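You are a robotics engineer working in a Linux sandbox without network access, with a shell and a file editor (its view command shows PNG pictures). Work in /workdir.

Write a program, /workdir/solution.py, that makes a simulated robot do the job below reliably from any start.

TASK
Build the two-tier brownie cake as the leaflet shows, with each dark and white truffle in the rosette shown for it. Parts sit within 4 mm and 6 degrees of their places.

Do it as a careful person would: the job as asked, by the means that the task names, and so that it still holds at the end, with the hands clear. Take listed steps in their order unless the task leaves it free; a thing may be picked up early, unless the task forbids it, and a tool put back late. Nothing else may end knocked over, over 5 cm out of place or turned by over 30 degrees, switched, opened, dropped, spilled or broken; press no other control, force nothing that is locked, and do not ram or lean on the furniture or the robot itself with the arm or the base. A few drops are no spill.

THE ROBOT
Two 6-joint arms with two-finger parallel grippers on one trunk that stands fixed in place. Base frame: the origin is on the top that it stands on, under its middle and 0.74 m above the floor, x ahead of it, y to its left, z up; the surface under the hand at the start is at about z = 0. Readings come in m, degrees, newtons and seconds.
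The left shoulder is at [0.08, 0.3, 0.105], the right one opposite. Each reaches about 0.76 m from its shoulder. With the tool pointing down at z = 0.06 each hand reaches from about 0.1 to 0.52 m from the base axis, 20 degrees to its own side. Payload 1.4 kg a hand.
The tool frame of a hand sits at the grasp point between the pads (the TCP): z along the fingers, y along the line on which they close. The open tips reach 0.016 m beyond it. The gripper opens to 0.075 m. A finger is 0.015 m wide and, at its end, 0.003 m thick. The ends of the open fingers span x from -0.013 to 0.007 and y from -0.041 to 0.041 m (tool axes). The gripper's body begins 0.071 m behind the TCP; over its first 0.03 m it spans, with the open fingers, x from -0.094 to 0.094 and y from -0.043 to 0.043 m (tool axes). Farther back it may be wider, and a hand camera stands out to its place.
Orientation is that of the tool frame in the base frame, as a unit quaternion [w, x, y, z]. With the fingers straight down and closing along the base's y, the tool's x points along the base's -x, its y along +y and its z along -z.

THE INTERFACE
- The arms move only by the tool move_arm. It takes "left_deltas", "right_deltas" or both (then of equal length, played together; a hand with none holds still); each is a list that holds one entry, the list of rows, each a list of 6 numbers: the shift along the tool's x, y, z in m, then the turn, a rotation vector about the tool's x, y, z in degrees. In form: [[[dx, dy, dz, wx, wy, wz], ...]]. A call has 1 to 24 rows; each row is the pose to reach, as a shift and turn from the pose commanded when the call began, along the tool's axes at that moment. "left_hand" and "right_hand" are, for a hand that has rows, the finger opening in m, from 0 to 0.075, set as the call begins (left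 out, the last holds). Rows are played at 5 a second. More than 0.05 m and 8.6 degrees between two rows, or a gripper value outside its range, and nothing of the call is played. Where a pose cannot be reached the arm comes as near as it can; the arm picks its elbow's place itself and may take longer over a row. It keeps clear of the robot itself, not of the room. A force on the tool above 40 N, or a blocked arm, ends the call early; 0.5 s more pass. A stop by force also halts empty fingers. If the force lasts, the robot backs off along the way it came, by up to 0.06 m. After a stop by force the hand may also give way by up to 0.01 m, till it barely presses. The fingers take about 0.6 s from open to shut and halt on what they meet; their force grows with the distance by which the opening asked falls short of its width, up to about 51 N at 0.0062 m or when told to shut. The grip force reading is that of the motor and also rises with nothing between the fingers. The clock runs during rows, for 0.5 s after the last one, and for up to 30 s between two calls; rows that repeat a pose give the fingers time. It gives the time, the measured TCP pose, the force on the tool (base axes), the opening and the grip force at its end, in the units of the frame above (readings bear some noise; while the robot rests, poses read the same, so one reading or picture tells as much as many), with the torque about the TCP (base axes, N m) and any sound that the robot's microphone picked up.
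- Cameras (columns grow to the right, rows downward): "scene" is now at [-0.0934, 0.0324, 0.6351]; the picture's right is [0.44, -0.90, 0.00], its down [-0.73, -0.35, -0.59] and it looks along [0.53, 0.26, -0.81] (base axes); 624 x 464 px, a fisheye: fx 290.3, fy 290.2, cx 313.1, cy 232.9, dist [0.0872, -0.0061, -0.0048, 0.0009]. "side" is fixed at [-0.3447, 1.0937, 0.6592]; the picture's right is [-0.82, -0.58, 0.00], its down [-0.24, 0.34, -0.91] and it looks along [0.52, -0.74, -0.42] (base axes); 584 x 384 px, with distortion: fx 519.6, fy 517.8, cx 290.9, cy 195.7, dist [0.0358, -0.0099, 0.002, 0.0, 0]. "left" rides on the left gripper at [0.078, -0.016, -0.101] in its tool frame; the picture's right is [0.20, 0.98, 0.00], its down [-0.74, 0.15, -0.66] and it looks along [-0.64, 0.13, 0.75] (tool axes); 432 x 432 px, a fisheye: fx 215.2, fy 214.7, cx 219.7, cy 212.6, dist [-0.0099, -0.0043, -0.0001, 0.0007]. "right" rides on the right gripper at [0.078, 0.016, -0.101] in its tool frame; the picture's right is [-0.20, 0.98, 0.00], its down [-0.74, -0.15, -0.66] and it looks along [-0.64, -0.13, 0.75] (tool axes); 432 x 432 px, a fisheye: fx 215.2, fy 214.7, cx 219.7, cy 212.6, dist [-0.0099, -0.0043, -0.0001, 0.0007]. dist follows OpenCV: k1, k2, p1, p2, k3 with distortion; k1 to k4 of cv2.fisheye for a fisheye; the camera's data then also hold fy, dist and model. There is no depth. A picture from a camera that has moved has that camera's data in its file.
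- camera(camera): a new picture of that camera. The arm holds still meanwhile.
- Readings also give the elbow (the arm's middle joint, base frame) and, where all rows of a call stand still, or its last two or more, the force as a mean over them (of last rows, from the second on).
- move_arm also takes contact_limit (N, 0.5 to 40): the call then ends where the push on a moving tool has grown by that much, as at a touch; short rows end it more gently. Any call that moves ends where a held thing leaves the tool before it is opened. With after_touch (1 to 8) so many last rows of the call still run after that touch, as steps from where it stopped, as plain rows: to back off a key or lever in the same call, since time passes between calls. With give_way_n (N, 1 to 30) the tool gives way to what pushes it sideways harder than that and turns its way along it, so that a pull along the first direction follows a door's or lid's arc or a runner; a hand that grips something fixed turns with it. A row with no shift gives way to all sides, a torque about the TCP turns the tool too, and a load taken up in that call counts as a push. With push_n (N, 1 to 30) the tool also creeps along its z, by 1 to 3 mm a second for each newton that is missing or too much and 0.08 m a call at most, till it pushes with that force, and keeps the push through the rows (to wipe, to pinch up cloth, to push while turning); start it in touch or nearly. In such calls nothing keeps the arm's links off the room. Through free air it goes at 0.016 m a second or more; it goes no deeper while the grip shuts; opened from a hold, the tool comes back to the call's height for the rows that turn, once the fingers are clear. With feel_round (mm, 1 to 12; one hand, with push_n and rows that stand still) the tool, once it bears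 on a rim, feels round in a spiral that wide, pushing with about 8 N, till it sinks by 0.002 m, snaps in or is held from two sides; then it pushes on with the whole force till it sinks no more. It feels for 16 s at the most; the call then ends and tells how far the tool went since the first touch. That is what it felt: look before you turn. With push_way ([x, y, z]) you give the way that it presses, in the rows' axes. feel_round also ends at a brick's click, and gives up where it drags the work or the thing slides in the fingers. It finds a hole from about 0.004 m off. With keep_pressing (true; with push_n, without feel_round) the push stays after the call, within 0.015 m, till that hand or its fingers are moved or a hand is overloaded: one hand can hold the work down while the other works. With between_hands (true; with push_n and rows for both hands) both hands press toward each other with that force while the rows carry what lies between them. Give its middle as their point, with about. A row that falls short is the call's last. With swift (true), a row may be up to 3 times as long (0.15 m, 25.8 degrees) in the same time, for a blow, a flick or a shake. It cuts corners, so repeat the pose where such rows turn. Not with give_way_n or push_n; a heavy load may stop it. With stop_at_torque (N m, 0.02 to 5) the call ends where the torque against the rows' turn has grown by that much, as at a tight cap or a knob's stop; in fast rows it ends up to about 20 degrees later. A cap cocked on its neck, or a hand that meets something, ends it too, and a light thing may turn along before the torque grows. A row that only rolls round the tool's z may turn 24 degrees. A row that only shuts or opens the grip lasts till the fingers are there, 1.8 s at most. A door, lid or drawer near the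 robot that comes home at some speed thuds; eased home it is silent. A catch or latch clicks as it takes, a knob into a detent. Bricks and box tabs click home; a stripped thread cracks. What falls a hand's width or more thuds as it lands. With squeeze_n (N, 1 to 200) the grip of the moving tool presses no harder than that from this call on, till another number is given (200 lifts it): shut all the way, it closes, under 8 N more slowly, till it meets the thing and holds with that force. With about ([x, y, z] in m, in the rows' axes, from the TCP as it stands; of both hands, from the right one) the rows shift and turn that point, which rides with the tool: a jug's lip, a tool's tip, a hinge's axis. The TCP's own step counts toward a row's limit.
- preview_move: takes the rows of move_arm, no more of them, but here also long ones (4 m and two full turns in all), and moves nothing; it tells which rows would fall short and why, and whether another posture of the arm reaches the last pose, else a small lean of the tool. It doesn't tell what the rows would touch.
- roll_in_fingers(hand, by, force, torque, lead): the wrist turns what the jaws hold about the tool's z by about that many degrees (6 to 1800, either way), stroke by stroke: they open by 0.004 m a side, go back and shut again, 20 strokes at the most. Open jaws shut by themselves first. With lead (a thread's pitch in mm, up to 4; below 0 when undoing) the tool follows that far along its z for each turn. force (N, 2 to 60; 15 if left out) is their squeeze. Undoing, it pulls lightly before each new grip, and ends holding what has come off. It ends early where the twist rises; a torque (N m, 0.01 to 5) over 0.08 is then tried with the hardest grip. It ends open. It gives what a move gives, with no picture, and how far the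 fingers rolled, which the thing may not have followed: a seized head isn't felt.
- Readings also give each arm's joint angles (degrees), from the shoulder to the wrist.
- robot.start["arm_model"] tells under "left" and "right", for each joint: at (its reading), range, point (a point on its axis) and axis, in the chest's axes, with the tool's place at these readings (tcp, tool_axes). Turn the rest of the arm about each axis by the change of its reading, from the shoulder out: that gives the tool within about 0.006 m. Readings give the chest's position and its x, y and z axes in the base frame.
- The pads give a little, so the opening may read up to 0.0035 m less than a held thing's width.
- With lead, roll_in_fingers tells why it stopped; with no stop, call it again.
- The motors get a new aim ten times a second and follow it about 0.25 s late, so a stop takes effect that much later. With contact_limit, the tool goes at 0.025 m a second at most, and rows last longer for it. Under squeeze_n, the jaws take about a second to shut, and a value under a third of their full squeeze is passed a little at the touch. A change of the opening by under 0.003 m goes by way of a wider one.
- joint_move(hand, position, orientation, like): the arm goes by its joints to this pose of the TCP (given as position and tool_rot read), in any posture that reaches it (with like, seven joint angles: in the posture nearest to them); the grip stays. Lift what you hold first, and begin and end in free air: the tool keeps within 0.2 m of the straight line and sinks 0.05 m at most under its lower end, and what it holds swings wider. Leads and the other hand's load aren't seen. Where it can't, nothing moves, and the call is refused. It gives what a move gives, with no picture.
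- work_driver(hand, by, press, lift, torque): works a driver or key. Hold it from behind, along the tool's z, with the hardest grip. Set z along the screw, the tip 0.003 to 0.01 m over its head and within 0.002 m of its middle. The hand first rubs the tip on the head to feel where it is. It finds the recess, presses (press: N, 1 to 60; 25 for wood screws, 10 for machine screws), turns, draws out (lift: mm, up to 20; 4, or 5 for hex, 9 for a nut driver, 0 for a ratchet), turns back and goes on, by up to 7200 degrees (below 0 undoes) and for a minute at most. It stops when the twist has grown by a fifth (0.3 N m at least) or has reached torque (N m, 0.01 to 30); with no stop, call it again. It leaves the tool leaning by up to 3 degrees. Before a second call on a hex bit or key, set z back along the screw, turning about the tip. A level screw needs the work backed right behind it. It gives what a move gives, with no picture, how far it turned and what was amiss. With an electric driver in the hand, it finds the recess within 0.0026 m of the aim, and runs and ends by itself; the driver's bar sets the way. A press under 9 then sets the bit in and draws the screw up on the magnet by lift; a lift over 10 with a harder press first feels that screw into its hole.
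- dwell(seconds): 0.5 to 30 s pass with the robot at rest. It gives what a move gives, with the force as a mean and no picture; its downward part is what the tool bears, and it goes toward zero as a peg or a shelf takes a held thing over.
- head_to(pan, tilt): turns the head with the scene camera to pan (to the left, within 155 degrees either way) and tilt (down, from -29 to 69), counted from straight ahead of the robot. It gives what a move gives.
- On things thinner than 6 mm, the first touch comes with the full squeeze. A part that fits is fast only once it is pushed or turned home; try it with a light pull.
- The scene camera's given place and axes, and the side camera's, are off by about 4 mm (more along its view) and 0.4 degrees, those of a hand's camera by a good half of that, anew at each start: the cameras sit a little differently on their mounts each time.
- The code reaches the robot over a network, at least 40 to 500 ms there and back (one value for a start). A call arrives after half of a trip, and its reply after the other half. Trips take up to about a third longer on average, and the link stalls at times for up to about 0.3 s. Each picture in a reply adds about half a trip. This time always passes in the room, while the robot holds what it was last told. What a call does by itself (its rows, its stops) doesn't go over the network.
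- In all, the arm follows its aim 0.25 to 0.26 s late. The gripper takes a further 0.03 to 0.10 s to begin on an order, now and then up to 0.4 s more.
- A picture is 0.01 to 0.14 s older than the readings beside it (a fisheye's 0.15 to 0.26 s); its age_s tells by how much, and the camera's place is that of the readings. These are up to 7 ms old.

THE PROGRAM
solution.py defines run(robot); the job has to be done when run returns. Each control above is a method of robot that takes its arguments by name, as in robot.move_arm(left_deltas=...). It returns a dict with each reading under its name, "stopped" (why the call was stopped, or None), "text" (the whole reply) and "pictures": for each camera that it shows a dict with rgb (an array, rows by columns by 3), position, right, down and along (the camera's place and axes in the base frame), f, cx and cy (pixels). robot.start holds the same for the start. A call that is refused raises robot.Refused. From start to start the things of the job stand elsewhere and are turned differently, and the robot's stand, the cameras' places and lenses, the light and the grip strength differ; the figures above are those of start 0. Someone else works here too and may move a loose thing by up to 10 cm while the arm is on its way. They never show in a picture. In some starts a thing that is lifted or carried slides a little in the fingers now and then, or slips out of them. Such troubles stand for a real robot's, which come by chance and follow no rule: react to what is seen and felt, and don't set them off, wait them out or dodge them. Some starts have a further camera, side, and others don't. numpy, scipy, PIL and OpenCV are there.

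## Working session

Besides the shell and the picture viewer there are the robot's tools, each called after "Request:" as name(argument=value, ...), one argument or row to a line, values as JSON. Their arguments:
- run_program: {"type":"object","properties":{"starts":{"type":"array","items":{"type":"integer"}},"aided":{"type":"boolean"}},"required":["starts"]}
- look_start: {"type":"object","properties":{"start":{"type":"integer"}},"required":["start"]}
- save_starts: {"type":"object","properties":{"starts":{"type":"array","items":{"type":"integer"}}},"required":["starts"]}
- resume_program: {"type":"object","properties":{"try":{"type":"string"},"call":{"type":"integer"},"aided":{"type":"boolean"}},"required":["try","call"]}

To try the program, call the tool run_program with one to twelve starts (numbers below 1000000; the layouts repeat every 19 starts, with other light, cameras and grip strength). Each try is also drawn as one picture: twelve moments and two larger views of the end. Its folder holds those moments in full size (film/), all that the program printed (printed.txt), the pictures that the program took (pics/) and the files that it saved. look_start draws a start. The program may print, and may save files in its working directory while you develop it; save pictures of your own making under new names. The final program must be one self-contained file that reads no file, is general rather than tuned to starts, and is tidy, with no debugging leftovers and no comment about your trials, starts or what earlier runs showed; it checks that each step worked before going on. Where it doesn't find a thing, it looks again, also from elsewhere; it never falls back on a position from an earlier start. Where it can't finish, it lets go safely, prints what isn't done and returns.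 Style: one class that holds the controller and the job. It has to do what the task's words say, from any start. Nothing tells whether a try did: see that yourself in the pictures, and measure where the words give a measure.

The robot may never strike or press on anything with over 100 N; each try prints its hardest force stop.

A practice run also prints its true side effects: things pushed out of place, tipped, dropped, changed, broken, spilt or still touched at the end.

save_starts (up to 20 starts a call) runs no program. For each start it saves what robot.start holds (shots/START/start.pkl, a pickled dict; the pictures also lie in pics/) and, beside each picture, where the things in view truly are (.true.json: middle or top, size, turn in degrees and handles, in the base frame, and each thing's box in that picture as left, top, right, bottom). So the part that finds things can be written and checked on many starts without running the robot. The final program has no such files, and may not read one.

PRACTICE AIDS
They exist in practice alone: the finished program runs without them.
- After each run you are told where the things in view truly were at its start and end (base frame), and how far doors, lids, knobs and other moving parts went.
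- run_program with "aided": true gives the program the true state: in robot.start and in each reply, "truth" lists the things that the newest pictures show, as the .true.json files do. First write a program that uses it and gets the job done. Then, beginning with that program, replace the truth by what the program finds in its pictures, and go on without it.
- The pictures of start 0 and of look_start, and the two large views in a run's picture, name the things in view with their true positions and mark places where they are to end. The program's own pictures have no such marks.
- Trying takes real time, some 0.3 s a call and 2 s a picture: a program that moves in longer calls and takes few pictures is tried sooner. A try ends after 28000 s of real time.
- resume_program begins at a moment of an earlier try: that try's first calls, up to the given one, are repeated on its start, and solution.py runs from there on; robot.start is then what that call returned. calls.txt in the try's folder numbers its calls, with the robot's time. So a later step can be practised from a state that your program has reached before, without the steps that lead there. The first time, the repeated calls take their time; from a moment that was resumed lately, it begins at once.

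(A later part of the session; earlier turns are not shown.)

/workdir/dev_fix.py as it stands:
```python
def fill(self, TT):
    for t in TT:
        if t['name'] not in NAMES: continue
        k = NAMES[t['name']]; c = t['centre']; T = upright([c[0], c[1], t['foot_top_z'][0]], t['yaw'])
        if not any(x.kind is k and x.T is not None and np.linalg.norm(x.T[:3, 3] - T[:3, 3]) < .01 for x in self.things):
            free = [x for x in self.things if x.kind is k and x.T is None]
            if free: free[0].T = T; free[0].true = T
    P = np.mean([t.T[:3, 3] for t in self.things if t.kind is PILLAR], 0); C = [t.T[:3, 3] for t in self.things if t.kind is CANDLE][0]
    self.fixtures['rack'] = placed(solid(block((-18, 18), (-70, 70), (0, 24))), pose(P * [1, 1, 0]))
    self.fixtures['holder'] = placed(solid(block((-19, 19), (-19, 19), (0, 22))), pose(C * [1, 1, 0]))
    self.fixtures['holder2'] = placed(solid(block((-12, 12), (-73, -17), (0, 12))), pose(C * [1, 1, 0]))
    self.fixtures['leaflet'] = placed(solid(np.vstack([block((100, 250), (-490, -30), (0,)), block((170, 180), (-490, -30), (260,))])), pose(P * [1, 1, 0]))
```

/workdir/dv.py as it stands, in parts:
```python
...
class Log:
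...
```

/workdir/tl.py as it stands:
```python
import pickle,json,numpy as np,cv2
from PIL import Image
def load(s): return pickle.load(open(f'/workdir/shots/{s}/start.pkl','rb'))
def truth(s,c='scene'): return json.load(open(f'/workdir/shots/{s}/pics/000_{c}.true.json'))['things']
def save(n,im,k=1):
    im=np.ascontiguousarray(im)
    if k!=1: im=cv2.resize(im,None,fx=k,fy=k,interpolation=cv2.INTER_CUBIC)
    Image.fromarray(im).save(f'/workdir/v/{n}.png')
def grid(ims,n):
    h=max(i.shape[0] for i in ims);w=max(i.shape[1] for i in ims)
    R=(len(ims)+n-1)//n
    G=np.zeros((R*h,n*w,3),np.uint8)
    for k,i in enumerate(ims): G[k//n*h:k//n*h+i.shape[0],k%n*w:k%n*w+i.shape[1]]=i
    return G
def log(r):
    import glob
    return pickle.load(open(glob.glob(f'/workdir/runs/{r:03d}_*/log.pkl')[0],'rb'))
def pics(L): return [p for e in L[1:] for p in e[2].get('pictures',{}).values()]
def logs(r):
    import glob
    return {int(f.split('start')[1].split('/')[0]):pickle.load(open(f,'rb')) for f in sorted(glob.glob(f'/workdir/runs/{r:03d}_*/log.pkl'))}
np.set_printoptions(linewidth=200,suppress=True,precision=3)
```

Request:
run_program(
  starts=[0,6,9],
  aided=true,
)

```text
start 0: the program ran to its end; ended at 504 s after 274 calls; force stops 0; side effects: none; picture: runs/010_start0/film.png
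truly, at the start (base frame, m): glazed brownie cake middle [0.278, 0.141, 0.031], turned -98.0 degrees; cake pillar middle [0.46, 0.46, 0.052], turned -90.0 degrees; cake pillar middle [0.46, 0.415, 0.052], turned -90.0 degrees; cake pillar middle [0.46, 0.37, 0.052], turned -90.0 degrees; tier plate middle [0.352, 0.395, 0.031], turned -60.0 degrees; brownie layer middle [0.222, 0.36, 0.01], turned -162.0 degrees; coffee sponge layer middle [0.491, -0.322, 0.01], turned -63.0 degrees; iced top layer middle [0.316, -0.224, 0.013], turned -119.0 degrees; pink candle middle [0.385, -0.195, 0.039], turned -90.0 degrees; chocolate plaque middle [0.385, -0.244, 0.022], turned -90.0 degrees; dark truffle middle [0.323, -0.133, 0.011], turned 53.0 degrees; white truffle middle [0.438, -0.174, 0.011], turned 134.0 degrees; dark truffle middle [0.397, -0.024, 0.011], turned -97.0 degrees; white truffle middle [0.533, -0.089, 0.011], turned -69.0 degrees; dark truffle middle [0.255, -0.026, 0.011], turned -95.0 degrees; white truffle middle [0.108, -0.089, 0.011], turned 138.0 degrees
truly, at the end (base frame, m): glazed brownie cake middle [0.278, 0.141, 0.031], turned -98.0 degrees; cake pillar middle [0.356, 0.128, 0.059], turned -115.0 degrees; cake pillar middle [0.265, 0.172, 0.064], turned -176.0 degrees; cake pillar middle [0.258, 0.115, 0.064], turned -141.0 degrees; tier plate middle [0.313, 0.146, 0.089], turned -150.0 degrees; brownie layer middle [0.222, 0.36, 0.01], turned -162.0 degrees; coffee sponge layer middle [0.491, -0.322, 0.01], turned -63.0 degrees; iced top layer middle [0.316, -0.224, 0.013], turned -119.0 degrees; pink candle middle [0.385, -0.195, 0.039], turned -90.0 degrees; chocolate plaque middle [0.193, 0.154, 0.07], turned -98.0 degrees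; dark truffle middle [0.323, -0.133, 0.011], turned 53.0 degrees; white truffle middle [0.438, -0.174, 0.011], turned 134.0 degrees; dark truffle middle [0.397, -0.024, 0.011], turned -97.0 degrees; white truffle middle [0.533, -0.089, 0.011], turned -69.0 degrees; dark truffle middle [0.34, 0.091, 0.066], turned -86.0 degrees; white truffle middle [0.267, 0.065, 0.063], turned 162.0 degrees
load [-1.23  0.55 -0.19 -0.04 -0.94 -0.02] score 0.89 share 0.62 w 22.4
[173 310s] see cake [ 0.3  -0.21 -0.1  -0.03 -0.02 -0.09] score 0.80 share 0.43 chi 1
[176 314s] load [ 0.25  0.81 -1.   -0.25  0.36  0.01] score 0.95 share 0.63 w 22.4
[176 314s] see cake [-0.53 -1.04  0.23  0.06 -0.04 -0.28] score 0.72 share 0.35 chi 12
[176 314s] hover [-1.97 -0.69 12.97]
[180 318s] settled [-2.87 -2.72 10.75]
[181 320s] probe [0.68 0.07 2.09] aim -0.5
[182 322s] seat [1.89 0.81 0.79]
[183 323s] pressed [1.76 0.63 0.66]
[188 328s] CHECK dark truffle [ 0.49 -1.05 -1.19 -0.   -0.01 -0.05] score 0.69
[205 374s] === plaque right pitch 16.0 cost 3.7 [  8.21  12.17  99.9   65.67  72.59 -84.16]
[208 381s] see plaque [-0.21 -1.13 -0.11  0.08 -0.67  0.07] score 0.65 share 0.59 chi 6
[210 383s] see plaque [-0.23 -1.96 -0.2   0.33 -0.44 -0.11] score 0.65 share 0.59 chi 6
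[213 388s] at grasp [-0.33 -0.12 -0.76 -0.12  0.35 -0.34]
[214 390s] width 4.5
[219 404s] load [-0.81 -1.1  -0.91  0.58  0.13 -0.04] score 0.63 share 0.47 w 4.5
[219 404s] see cake [-1.15  1.07 -0.07  0.11 -0.01  0.29] score 0.81 share 0.58 chi 12
[222 408s] load [-0.81 -0.81 -0.69  0.01 -0.65 -0.04] score 0.68 share 0.41 w 4.5
[222 408s] see cake [ 0.95 -0.4   0.1   0.07 -0.01 -0.18] score 0.81 share 0.46 chi 4
[222 408s] hover [-3.12  0.07  7.91]
[226 413s] settled [-0.7  -0.92  7.69]
[227 414s] probe [-0.42 -1.57 -2.37] aim 1.0
[228 416s] seat [-0.57 -1.56 -2.86]
[229 417s] pressed [-0.53 -1.1  -2.92]
[234 422s] CHECK plaque [ 0.55 -0.53  1.11  0.01 -0.11  1.09] score 0.70
[234 422s] === tier plate left pitch 16.0 cost 0.4 [-19.06   2.58 106.6   54.52  90.7    9.48]
[239 441s] see tier plate [ 0.44  0.12  1.08  0.09 -0.06 -0.08] score 0.85 share 1.00 chi 28
[241 443s] see tier plate [ 0.37 -0.06  1.1   0.05 -0.01 -0.14] score 0.79 share 1.00 chi 13
[247 452s] at grasp [-0.93 -0.93  0.1   0.16 -0.18 -0.11]
[248 454s] width 9.0
[257 477s] load [ 1.12  0.53 -2.86  0.32  0.2  -0.04] score 0.74 share 0.61 w 9.0
[257 477s] see cake [-0.74 -1.32  0.11 -0.04  0.   -0.39] score 0.85 share 0.51 chi 11
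[260 481s] load [ 1.4   0.37 -3.16  0.06  0.19  0.13] score 0.81 share 0.61 w 9.0
[260 481s] see cake [-0.12  0.37 -0.2  -0.04 -0.03 -0.02] score 0.84 share 0.50 chi 2
[260 481s] hover [-1.85 -2.27 13.41]
[264 485s] settled [ 0.34 -1.22 11.07]
[265 487s] probe [0.29 0.48 0.88] aim 0.0
[266 488s] seat [ 0.09  1.29 -0.91]
[267 490s] pressed [ 0.8  -1.05 -1.62]
[272 496s] CHECK tier plate None score 0.25
[274 503s] cpu 15

start 6: the program ran to its end; ended at 443 s after 287 calls; force stops 0; side effects: none; picture: runs/010_start6/film.png
truly, at the start (base frame, m): glazed brownie cake middle [0.252, 0.06, 0.031], turned -95.0 degrees; cake pillar middle [0.36, 0.36, 0.052], turned -90.0 degrees; cake pillar middle [0.36, 0.315, 0.052], turned -90.0 degrees; cake pillar middle [0.36, 0.27, 0.052], turned -90.0 degrees; tier plate middle [0.215, 0.266, 0.031], turned 87.0 degrees; brownie layer middle [0.455, 0.372, 0.01], turned 163.0 degrees; coffee sponge layer middle [0.51, -0.272, 0.01], turned 52.0 degrees; iced top layer middle [0.383, -0.347, 0.013], turned 58.0 degrees; pink candle middle [0.285, -0.295, 0.039], turned -90.0 degrees; chocolate plaque middle [0.285, -0.344, 0.022], turned -90.0 degrees; dark truffle middle [0.063, -0.051, 0.011], turned 21.0 degrees; white truffle middle [0.237, -0.184, 0.011], turned -96.0 degrees; dark truffle middle [0.042, 0.135, 0.011], turned 69.0 degrees; white truffle middle [0.34, -0.267, 0.011], turned 4.0 degrees; dark truffle middle [0.313, -0.102, 0.011], turned 63.0 degrees; white truffle middle [0.336, -0.201, 0.011], turned 19.0 degrees
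truly, at the end (base frame, m): glazed brownie cake middle [0.252, 0.06, 0.031], turned -95.0 degrees; cake pillar middle [0.284, 0.058, 0.064], turned 179.0 degrees; cake pillar middle [0.233, 0.034, 0.064], turned -165.0 degrees; cake pillar middle [0.238, 0.09, 0.064], turned -71.0 degrees; tier plate middle [0.252, 0.062, 0.133], turned 103.0 degrees; brownie layer middle [0.455, 0.372, 0.01], turned 163.0 degrees; coffee sponge layer middle [0.51, -0.272, 0.01], turned 52.0 degrees; iced top layer middle [0.383, -0.347, 0.013], turned 58.0 degrees; pink candle middle [0.285, -0.295, 0.039], turned -90.0 degrees; chocolate plaque middle [0.165, 0.069, 0.07], turned -95.0 degrees; dark truffle middle [0.063, -0.051, 0.011], turned 21.0 degrees; white truffle middle [0.237, -0.184, 0.011], turned -96.0 degrees; dark truffle middle [0.042, 0.135, 0.011], turned 69.0 degrees; white truffle middle [0.245, -0.016, 0.063], turned 90.0 degrees; dark truffle middle [0.313, 0.017, 0.063], turned 18.0 degrees; white truffle middle [0.336, -0.201, 0.011], turned 19.0 degrees
 310s] see cake [ 0.16  0.36 -0.19 -0.06 -0.02 -0.13] score 0.77 share 0.27 chi 4
[204 310s] blocked [-2.47 -1.66  5.81]
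[207 313s] load [-0.73  0.15 -0.86 -0.07  0.03  0.  ] score 0.92 share 0.65 w 22.7
[207 313s] see cake [-0.32  0.04 -0.22 -0.04 -0.02 -0.09] score 0.79 share 0.29 chi 2
[207 313s] hover [-1.79 -0.82 11.55]
[211 316s] settled [-1.21 -0.02  8.38]
[212 318s] probe [ 1.53 -0.47  1.  ] aim -0.5
[213 319s] seat [1.4  0.11 0.63]
[214 320s] pressed [1.22 0.2  0.66]
[219 325s] CHECK dark truffle [ 1.17  0.19 -1.82 -0.03 -0.    0.02] score 0.92
[219 325s] === plaque right pitch 8.0 cost 3.1 [ -7.44 -10.58 122.71  66.94  82.4  -97.01]
[222 336s] see plaque [-0.33 -0.04 -0.05 -0.31  0.39 -0.25] score 0.88 share 0.60 chi 1
[224 337s] see plaque [ 0.12 -0.07  0.08 -0.37 -0.62 -0.32] score 0.52 share 1.00 chi 0 MOVED
[227 341s] at grasp [-0.25  0.21 -0.28 -0.05 -0.12  0.03]
[228 344s] width 4.6
[234 359s] load [-1.37  0.84  0.23  0.03 -0.25  0.08] score 0.65 share 0.53 w 4.6
[234 359s] see cake [ 0.06  0.93  0.28  0.08 -0.09  0.24] score 0.88 share 0.51 chi 6
[237 362s] load [-1.73  2.58 -0.04 -1.36 -0.68  0.35] score 0.86 share 0.56 w 4.6
[237 362s] see cake [-0.08  0.48  0.16  0.05 -0.1   0.22] score 0.87 share 0.41 chi 6
[237 362s] hover [-0.86  0.54 12.85]
[240 364s] settled [ 0.14 -0.38 12.06]
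[241 366s] probe [-2.53 -3.05  3.16] aim 1.0
[242 367s] seat [-2.78 -2.97  2.84]
[243 369s] pressed [-2.47 -3.96  1.55]
[248 373s] CHECK plaque [ 0.11  1.67  1.44 -0.01 -0.24 -0.24] score 0.84
[248 373s] === tier plate left pitch 8.0 cost 3.2 [ 17.74 -25.6  127.81  70.18  86.32 -41.04]
[252 388s] see tier plate [-0.06 -0.92  0.89  0.04  0.02 -0.1 ] score 0.80 share 1.00 chi 15
[254 389s] see tier plate [-0.25 -0.64  1.    0.06  0.01  0.04] score 0.83 share 1.00 chi 13
[260 396s] at grasp [-0.99  0.18 -0.62  0.13  0.22 -0.12]
[261 398s] width 8.9
[270 420s] load [ 0.98 -0.53 -3.17  0.4   0.19 -0.04] score 0.77 share 0.72 w 8.8
[270 420s] see cake [ 0.42 -0.68  0.15 -0.03 -0.01 -0.03] score 0.88 share 0.51 chi 2
[273 422s] load [ 1.04 -0.53 -3.06  0.37  0.46  0.01] score 0.79 share 0.72 w 8.8
[273 422s] see cake [ 0.3  -0.26  0.32 -0.02 -0.02  0.17] score 0.83 share 0.52 chi 3
[273 422s] hover [-0.61  0.2  11.27]
[277 426s] settled [-0.28  0.02 10.2 ]
[278 427s] probe [0.82 0.3  0.3 ] aim 0.0
[279 428s] seat [-1.12  0.75 -5.04]
[280 429s] pressed [-0.27  1.07 -8.15]
[285 434s] CHECK tier plate [-0.78  2.11 -6.88 -0.    0.69 -0.05] score 0.80
[287 443s] cpu 15

start 9: the program ran to its end; ended at 432 s after 244 calls; force stops 0; side effects: pc plate is still touched; picture: runs/010_start9/film.png
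truly, at the start (base frame, m): glazed brownie cake middle [0.33, -0.05, 0.031], turned -90.0 degrees; cake pillar middle [0.46, 0.26, 0.052], turned -96.0 degrees; cake pillar middle [0.46, 0.215, 0.052], turned -90.0 degrees; cake pillar middle [0.46, 0.17, 0.052], turned -90.0 degrees; tier plate middle [0.12, 0.102, 0.031], turned 114.0 degrees; brownie layer middle [0.261, 0.149, 0.01], turned -79.0 degrees; coffee sponge layer middle [0.498, -0.43, 0.01], turned -26.0 degrees; iced top layer middle [0.26, -0.449, 0.013], turned -30.0 degrees; pink candle middle [0.385, -0.395, 0.039], turned -90.0 degrees; chocolate plaque middle [0.385, -0.444, 0.022], turned -90.0 degrees; dark truffle middle [0.333, -0.326, 0.011], turned -113.0 degrees; white truffle middle [0.331, -0.257, 0.011], turned 32.0 degrees; dark truffle middle [0.522, -0.197, 0.011], turned -78.0 degrees; white truffle middle [0.467, -0.299, 0.011], turned -73.0 degrees; dark truffle middle [0.488, -0.128, 0.011], turned -72.0 degrees; white truffle middle [0.121, -0.026, 0.011], turned -58.0 degrees
truly, at the end (base frame, m): glazed brownie cake middle [0.33, -0.05, 0.031], turned -90.0 degrees; cake pillar middle [0.313, -0.078, 0.064], turned -146.0 degrees; cake pillar middle [0.313, -0.022, 0.064], turned -80.0 degrees; cake pillar middle [0.363, -0.05, 0.064], turned -78.0 degrees; tier plate middle [0.204, 0.094, 0.132], turned 43.0 degrees; brownie layer middle [0.261, 0.149, 0.01], turned -79.0 degrees; coffee sponge layer middle [0.498, -0.43, 0.01], turned -26.0 degrees; iced top layer middle [0.26, -0.449, 0.013], turned -30.0 degrees; pink candle middle [0.386, -0.395, 0.039], turned -91.0 degrees; chocolate plaque middle [0.243, -0.047, 0.07], turned -90.0 degrees; dark truffle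 middle [0.395, -0.087, 0.063], turned -105.0 degrees; white truffle middle [0.331, -0.257, 0.011], turned 32.0 degrees; dark truffle middle [0.522, -0.197, 0.011], turned -78.0 degrees; white truffle middle [0.467, -0.299, 0.011], turned -73.0 degrees; dark truffle middle [0.488, -0.128, 0.011], turned -72.0 degrees; white truffle middle [0.33, -0.127, 0.063], turned -42.0 degrees
ruffle [ 1.67 -2.36 -0.3  -0.    0.02  0.  ] score 0.96
[177 319s] === dark truffle right pitch 8.0 cost 2.9 [ -4.71   3.58 113.12  55.41  91.67   0.87]
[179 325s] see dark truffle [ 0.05 -0.01 -0.12  0.    0.    0.01] score 1.00 share 1.00 chi 0
[181 327s] see dark truffle [-0.   -0.12 -0.12  0.    0.   -0.02] score 0.94 share 1.00 chi 0
[183 330s] at grasp [ 0.24 -0.43  0.05 -0.09 -0.01  0.1 ]
[184 333s] width 22.4
[189 342s] load [-1.63  0.6  -0.29 -0.12 -0.46 -0.02] score 0.92 share 0.67 w 22.4
[189 342s] see cake [ 0.13  0.53 -0.06 -0.01 -0.05 -0.24] score 0.83 share 0.40 chi 6
[192 346s] load [ 0.52 -0.33 -0.6   0.1   0.27  0.  ] score 0.49 share 0.64 w 22.4
[192 346s] see cake [ 0.35  0.21  0.1  -0.04 -0.06 -0.15] score 0.78 share 0.28 chi 2
[192 346s] hover [-3.45 -1.91  9.78]
[196 350s] settled [-1.31 -1.26  9.04]
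[197 352s] probe [-0.16 -0.11 -0.08] aim -0.5
[198 353s] seat [-0.13  0.1  -1.67]
[199 355s] pressed [-0.24  0.2  -1.85]
[204 360s] CHECK dark truffle [ 0.8   0.17 -1.84 -0.   -0.01  0.1 ] score 0.80
[204 360s] === plaque right pitch 0.0 cost 4.8 [ -16.76   14.85   97.95   66.96   91.65 -109.11]
[207 372s] see plaque [ 0.03  0.02  0.01  0.   -0.11 -0.02] score 1.00 share 0.59 chi 0
[209 374s] see plaque [-1.98 -0.96 -0.1   0.49 -0.15 -1.23] score 0.61 share 0.59 chi 17
[212 378s] at grasp [-0.69 -0.03 -0.19 -0.04  0.13  0.  ]
[213 380s] width 4.4
[218 393s] load [-3.52  1.22 -1.1  -0.26 -0.26  0.11] score 0.96 share 0.48 w 4.5
[218 393s] see cake [ 0.2   0.53 -0.    0.11 -0.    0.1 ] score 0.88 share 0.53 chi 3
[221 396s] load [-1.02  0.84  0.34 -0.12 -0.48  0.17] score 0.43 share 0.38 w 4.5
[221 396s] see cake [ 0.13  0.15  0.22  0.07 -0.02  0.02] score 0.84 share 0.41 chi 1
[221 396s] hover [ 2.06 -2.85 10.75]
[225 401s] settled [ 0.01 -0.49 10.94]
[226 402s] probe [-0.41  0.14 -0.02] aim 1.0
[227 404s] seat [-0.96  0.44 -1.02]
[228 405s] pressed [-0.83  0.33 -1.35]
[233 410s] CHECK plaque [ 1.78  2.87  1.31  0.01 -0.1  -0.76] score 0.73
[233 410s] === tier plate right pitch 16.0 cost 1.0 [81.42 23.69 78.92 60.31 89.91 -4.56]
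[235 415s] see tier plate [-0.28  1.63  0.76 -0.04  0.04 -0.08] score 0.92 share 1.00 chi 15
[237 416s] see tier plate [-0.42  1.07  0.65 -0.04  0.11  0.08] score 0.85 share 1.00 chi 9
[240 422s] at grasp [-0.28 -0.41 -0.26 -0.04  0.03  0.26]
[241 424s] width 8.8
[244 432s] TROUBLE the right arm stopped: row 17 (row 17: joint 4 at its end (1 is at the shoulder); short by 0.006 m and 3.0 degrees)
[244 432s] cpu 15
```

```bash
cd /workdir; head -75 runs/010_start0/printed.txt | cut -c1-130; grep -A22 "=== pillar" runs/010_start6/printed.txt | grep -E "load|hover|settled|probe|seat|pressed|CHECK|blocked"| cut -c1-110; cat > t7.py <<'E'
from dv import *
L=Log(10,6); ids=[i for i in L.views if 261<i<274]; print(ids)
ims=[L.views[i]['rgb'][::-1,::-1] for i in ids]+[L.views[285]['rgb'][::-1,::-1]]
save('m',grid(ims,3),1.5)
E
python t7.py
```

```text
[8 20s] scene cak:0.98 pil:0.00 pil:0.00 pil:0.61 whi:0.62 dar:1.00 whi:0.67 dar:1.00 whi:0.67 dar:1.00 pla:1.00 tie:1.00 bro:0.96
[25 65s] === pillar left pitch 16.0 cost 1.6 [-21.48  31.59  59.75  75.06  97.45  36.18]
[28 76s] see pillar [-0.08 -0.19 -0.   -0.15  0.21  0.  ] score 0.96 share 0.74 chi 0
[30 78s] see pillar [-0.36 -0.36  0.01  0.07  0.41  0.  ] score 0.76 share 0.72 chi 0
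[36 86s] at grasp [ 0.31  0.29 -2.48 -0.11  0.17 -0.12]
[37 88s] width 14.1
[42 100s] load [-1.65  0.58 -1.51  0.02 -1.01 -0.04] score 0.94 share 0.53 w 14.1
[42 100s] see cake [ 0.12  0.02  0.04  0.03 -0.    0.12] score 0.86 share 0.87 chi 2
[45 104s] load [-1.63  0.63 -1.34  0.03 -1.16 -0.04] score 0.98 share 0.52 w 14.1
[45 104s] see cake [ 0.07 -0.18 -0.05  0.06 -0.02  0.12] score 0.82 share 0.85 chi 3
[45 104s] hover [-0.54  0.72 29.  ]
[49 108s] settled [-0.1  -0.71 27.4 ]
[50 110s] probe [ 3.12 -2.54 22.04] aim 17.0
[51 110s] load [ 2.73  0.96 -1.29 -0.34  1.63  0.09] score 0.91 share 0.43 w 14.1
[51 110s] see cake [ 0.02  0.12 -0.22  0.08 -0.01  0.14] score 0.83 share 0.81 chi 4
[51 110s] blocked [-0.82 -1.16 21.08]
[54 113s] load [ 3.55  0.81 -1.12 -0.26  2.01  0.07] score 0.92 share 0.57 w 14.0
[54 113s] see cake [ 0.05  0.25 -0.    0.02 -0.03  0.03] score 0.82 share 0.81 chi 1
[54 113s] hover [-0.04 -0.03 29.82]
[56 116s] settled [ 0.1   0.13 27.33]
[57 118s] probe [-2.28  0.73 21.02] aim 17.0
[58 120s] seat [ 25.79 -10.92  11.01]
[59 122s] pressed [ 30.62 -11.18   7.36]
[64 128s] CHECK pillar None score 0.35
[64 128s] === pillar left pitch 16.0 cost 2.2 [-15.54  28.05  65.14  74.36  98.67  42.15]
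[67 136s] see pillar [-0.14  0.22 -0.06 -0.02  0.19  0.  ] score 0.87 share 0.71 chi 0
[69 138s] see pillar [ 0.23  0.78  0.01 -0.81  0.   -0.01] score 0.77 share 0.73 chi 1
[75 147s] at grasp [-1.21 -0.37 -1.26 -0.24  0.34 -0.21]
[76 149s] width 14.2
[81 162s] load [-7.05  0.29 -1.01  0.01 -3.75 -0.04] score 1.00 share 0.52 w 14.3
[81 162s] see cake [ 0.41  0.15  0.07 -0.07 -0.06  0.11] score 0.90 share 0.86 chi 3
[84 165s] load [-1.68 -0.49 -2.69  0.36  0.08 -0.12] score 0.89 share 0.53 w 14.3
[84 165s] see cake [ 0.23 -0.11  0.04 -0.04 -0.04 -0.09] score 0.89 share 0.79 chi 1
[84 165s] hover [-5.18 -0.09 31.06]
[88 170s] settled [ 0.62 -1.22 29.63]
[89 172s] probe [-5.23 -0.4  15.85] aim 17.0
[90 174s] seat [-4.25  1.87 -2.79]
[91 175s] pressed [-4.24  1.69 -8.8 ]
[96 181s] CHECK pillar [-3.17  1.47 -1.55  0.23 -0.1  -0.06] score 0.83
[96 181s] === pillar left pitch 16.0 cost 0.7 [-10.66  23.22  72.52  67.42  88.79   3.  ]
[99 190s] see pillar [0.01 0.4  0.03 0.32 0.35 0.01] score 0.77 share 0.74 chi 1
[101 192s] see pillar [0.02 0.48 0.05 0.54 0.27 0.01] score 0.83 share 0.73 chi 0
[107 201s] at grasp [ 0.63 -1.21  0.52 -0.38  0.04 -0.25]
[108 203s] width 14.2
[113 217s] load [-1.06  1.14 -0.86 -0.39 -0.78  0.08] score 1.00 share 0.56 w 14.1
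[113 217s] see cake [0.34 0.57 0.33 0.01 0.04 0.14] score 0.88 share 0.81 chi 4
[116 220s] load [-1.    1.07 -0.8  -0.29 -0.85  0.05] score 1.00 share 0.57 w 14.1
[116 220s] see cake [ 0.09  0.08  0.04  0.01 -0.06 -0.05] score 0.85 share 0.72 chi 1
[116 220s] hover [-0.14  1.02 30.22]
[120 225s] settled [ 0.62 -1.63 28.8 ]
[121 227s] probe [ 2.13 -0.9  13.96] aim 17.0
[122 229s] seat [ 0.31 -2.22 -3.26]
[123 230s] pressed [ 1.32 -1.22 -7.57]
[128 236s] CHECK pillar [-6.08  3.25 -4.24  0.01 -0.15  0.02] score 0.96
[128 236s] === white truffle left pitch 8.0 cost 2.7 [82.31 27.31 81.17 61.82 87.81  9.28]
[131 245s] see white truffle [ 1.31  0.19 -0.01 -0.    0.   -0.02] score 0.71 share 1.00 chi 4
[133 247s] see white truffle [ 0.51  0.32 -0.01  0.   -0.   -0.01] score 0.71 share 1.00 chi 2
[137 254s] at grasp [-0.41 -0.08  0.11  0.17 -0.05 -0.04]
[138 256s] width 22.5
[143 268s] load [ 0.13  0.84 -1.32 -0.28  0.28  0.01] score 0.95 share 0.64 w 22.5
[143 268s] see cake [ 0.11 -0.02  0.01  0.15  0.03 -0.01] score 0.81 share 0.74 chi 5
[146 271s] load [ 0.33  0.76 -1.11 -0.15  0.46  0.  ] score 0.81 share 0.64 w 22.5
[146 271s] see cake [-0.04  0.32  0.19  0.2  -0.03  0.1 ] score 0.73 share 0.60 chi 10
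[146 271s] hover [-1.23  0.29 11.9 ]
[150 276s] settled [ 1.37 -0.5  11.73]
[151 278s] probe [ 0.55 -1.48  0.53] aim -0.5
[152 279s] seat [ 0.96 -1.2   0.5 ]
[153 281s] pressed [ 0.68 -1.46  0.39]
[158 286s] CHECK white truffle [ 1.15 -1.78  0.01  0.02  0.    0.15] score 0.89
[158 286s] === dark truffle left pitch 8.0 cost 2.7 [58.13 25.   85.26 60.43 87.74  7.1 ]
[160 291s] see dark truffle [ 0.14 -0.28 -0.12 -0.    0.01  0.  ] score 1.00 share 1.00 chi 0
[162 293s] see dark truffle [ 0.04 -0.57 -0.12 -0.    0.01  0.02] score 1.00 share 1.00 chi 1
[168 301s] at grasp [ 0.44  0.1  -0.74 -0.02  0.23 -0.09]
[169 303s] width 22.4
[173 310s] load [-1.23  0.55 -0.19 -0.04 -0.94 -0.02] score 0.89 share 0.62 w 22.4
[40 87s] load [-1.43 -0.5  -0.96  0.16 -0.3  -0.01] score 1.00 share 0.55 w 13.9
[43 89s] load [-1.48 -0.47 -0.93  0.09 -0.38  0.02] score 1.00 share 0.55 w 13.9
[43 89s] hover [-2.36  1.24 26.84]
[45 91s] settled [ 0.08 -0.1  27.84]
[46 93s] probe [ 1.31 -0.75 16.63] aim 17.0
[47 94s] seat [ 0.76 -1.6  -2.48]
[48 96s] pressed [ 0.68 -1.35 -6.84]
[53 100s] CHECK pillar [-1.83  1.32 -0.88  0.07 -0.07 -0.02] score 0.76
[67 124s] load [-0.28  0.26 -0.49 -0.43  0.25  0.09] score 0.98 share 0.57 w 13.8
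[70 126s] load [-0.32  0.26 -0.46 -0.4   0.13  0.08] score 0.98 share 0.57 w 13.8
[70 126s] hover [-0.4  -0.01 28.98]
[73 129s] settled [ 0.13 -0.41 27.72]
[74 130s] probe [-2.56 -0.07 22.8 ] aim 17.0
[75 130s] load [ 1.06 -0.03 -0.76 -0.19  1.11  0.05] score 1.00 share 0.45 w 13.8
[75 130s] blocked [-3.95  0.88 22.98]
[78 133s] load [-0.26  0.16 -0.51 -0.27  0.15  0.06] score 0.98 share 0.56 w 13.8
[78 133s] hover [ 2.03  1.08 30.46]
[82 136s] settled [ 0.64  1.7  27.54]
[83 137s] probe [ 1.85 -1.61 17.8 ] aim 17.0
[84 139s] seat [ 2.08 -1.1  -3.17]
[85 140s] pressed [ 2.34 -2.1  -7.87]
[90 145s] CHECK pillar [-4.3   3.53 -3.6  -0.07 -0.13  0.08] score 0.98
[102 170s] load [-1.17  0.15 -0.99 -0.22 -0.38  0.03] score 1.00 share 0.56 w 14.1
[105 172s] load [-0.98  0.07 -0.95 -0.13 -0.31  0.02] score 1.00 share 0.55 w 14.1
[105 172s] hover [-0.51  0.53 28.57]
[109 176s] settled [-0.23  0.32 29.44]
[110 177s] probe [-1.95  2.92 22.92] aim 17.0
[111 177s] load [-0.59 -0.17 -1.04  0.01 -0.05  0.01] score 1.00 share 0.45 w 14.1
[111 177s] blocked [-1.87  3.62 23.25]
[114 180s] load [-1.14 -0.06 -0.99 -0.05 -0.44  0.01] score 1.00 share 0.55 w 14.1
[114 180s] hover [-0.75  1.26 27.24]
[118 183s] settled [-0.18 -0.34 27.01]
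[119 184s] probe [-2.09  1.21 22.92] aim 17.0
[120 184s] load [-0.75 -0.23 -1.05  0.05 -0.16  0.01] score 1.00 share 0.45 w 14.1
[120 184s] blocked [-2.03  1.43 23.26]
[266, 267, 270, 273]
```

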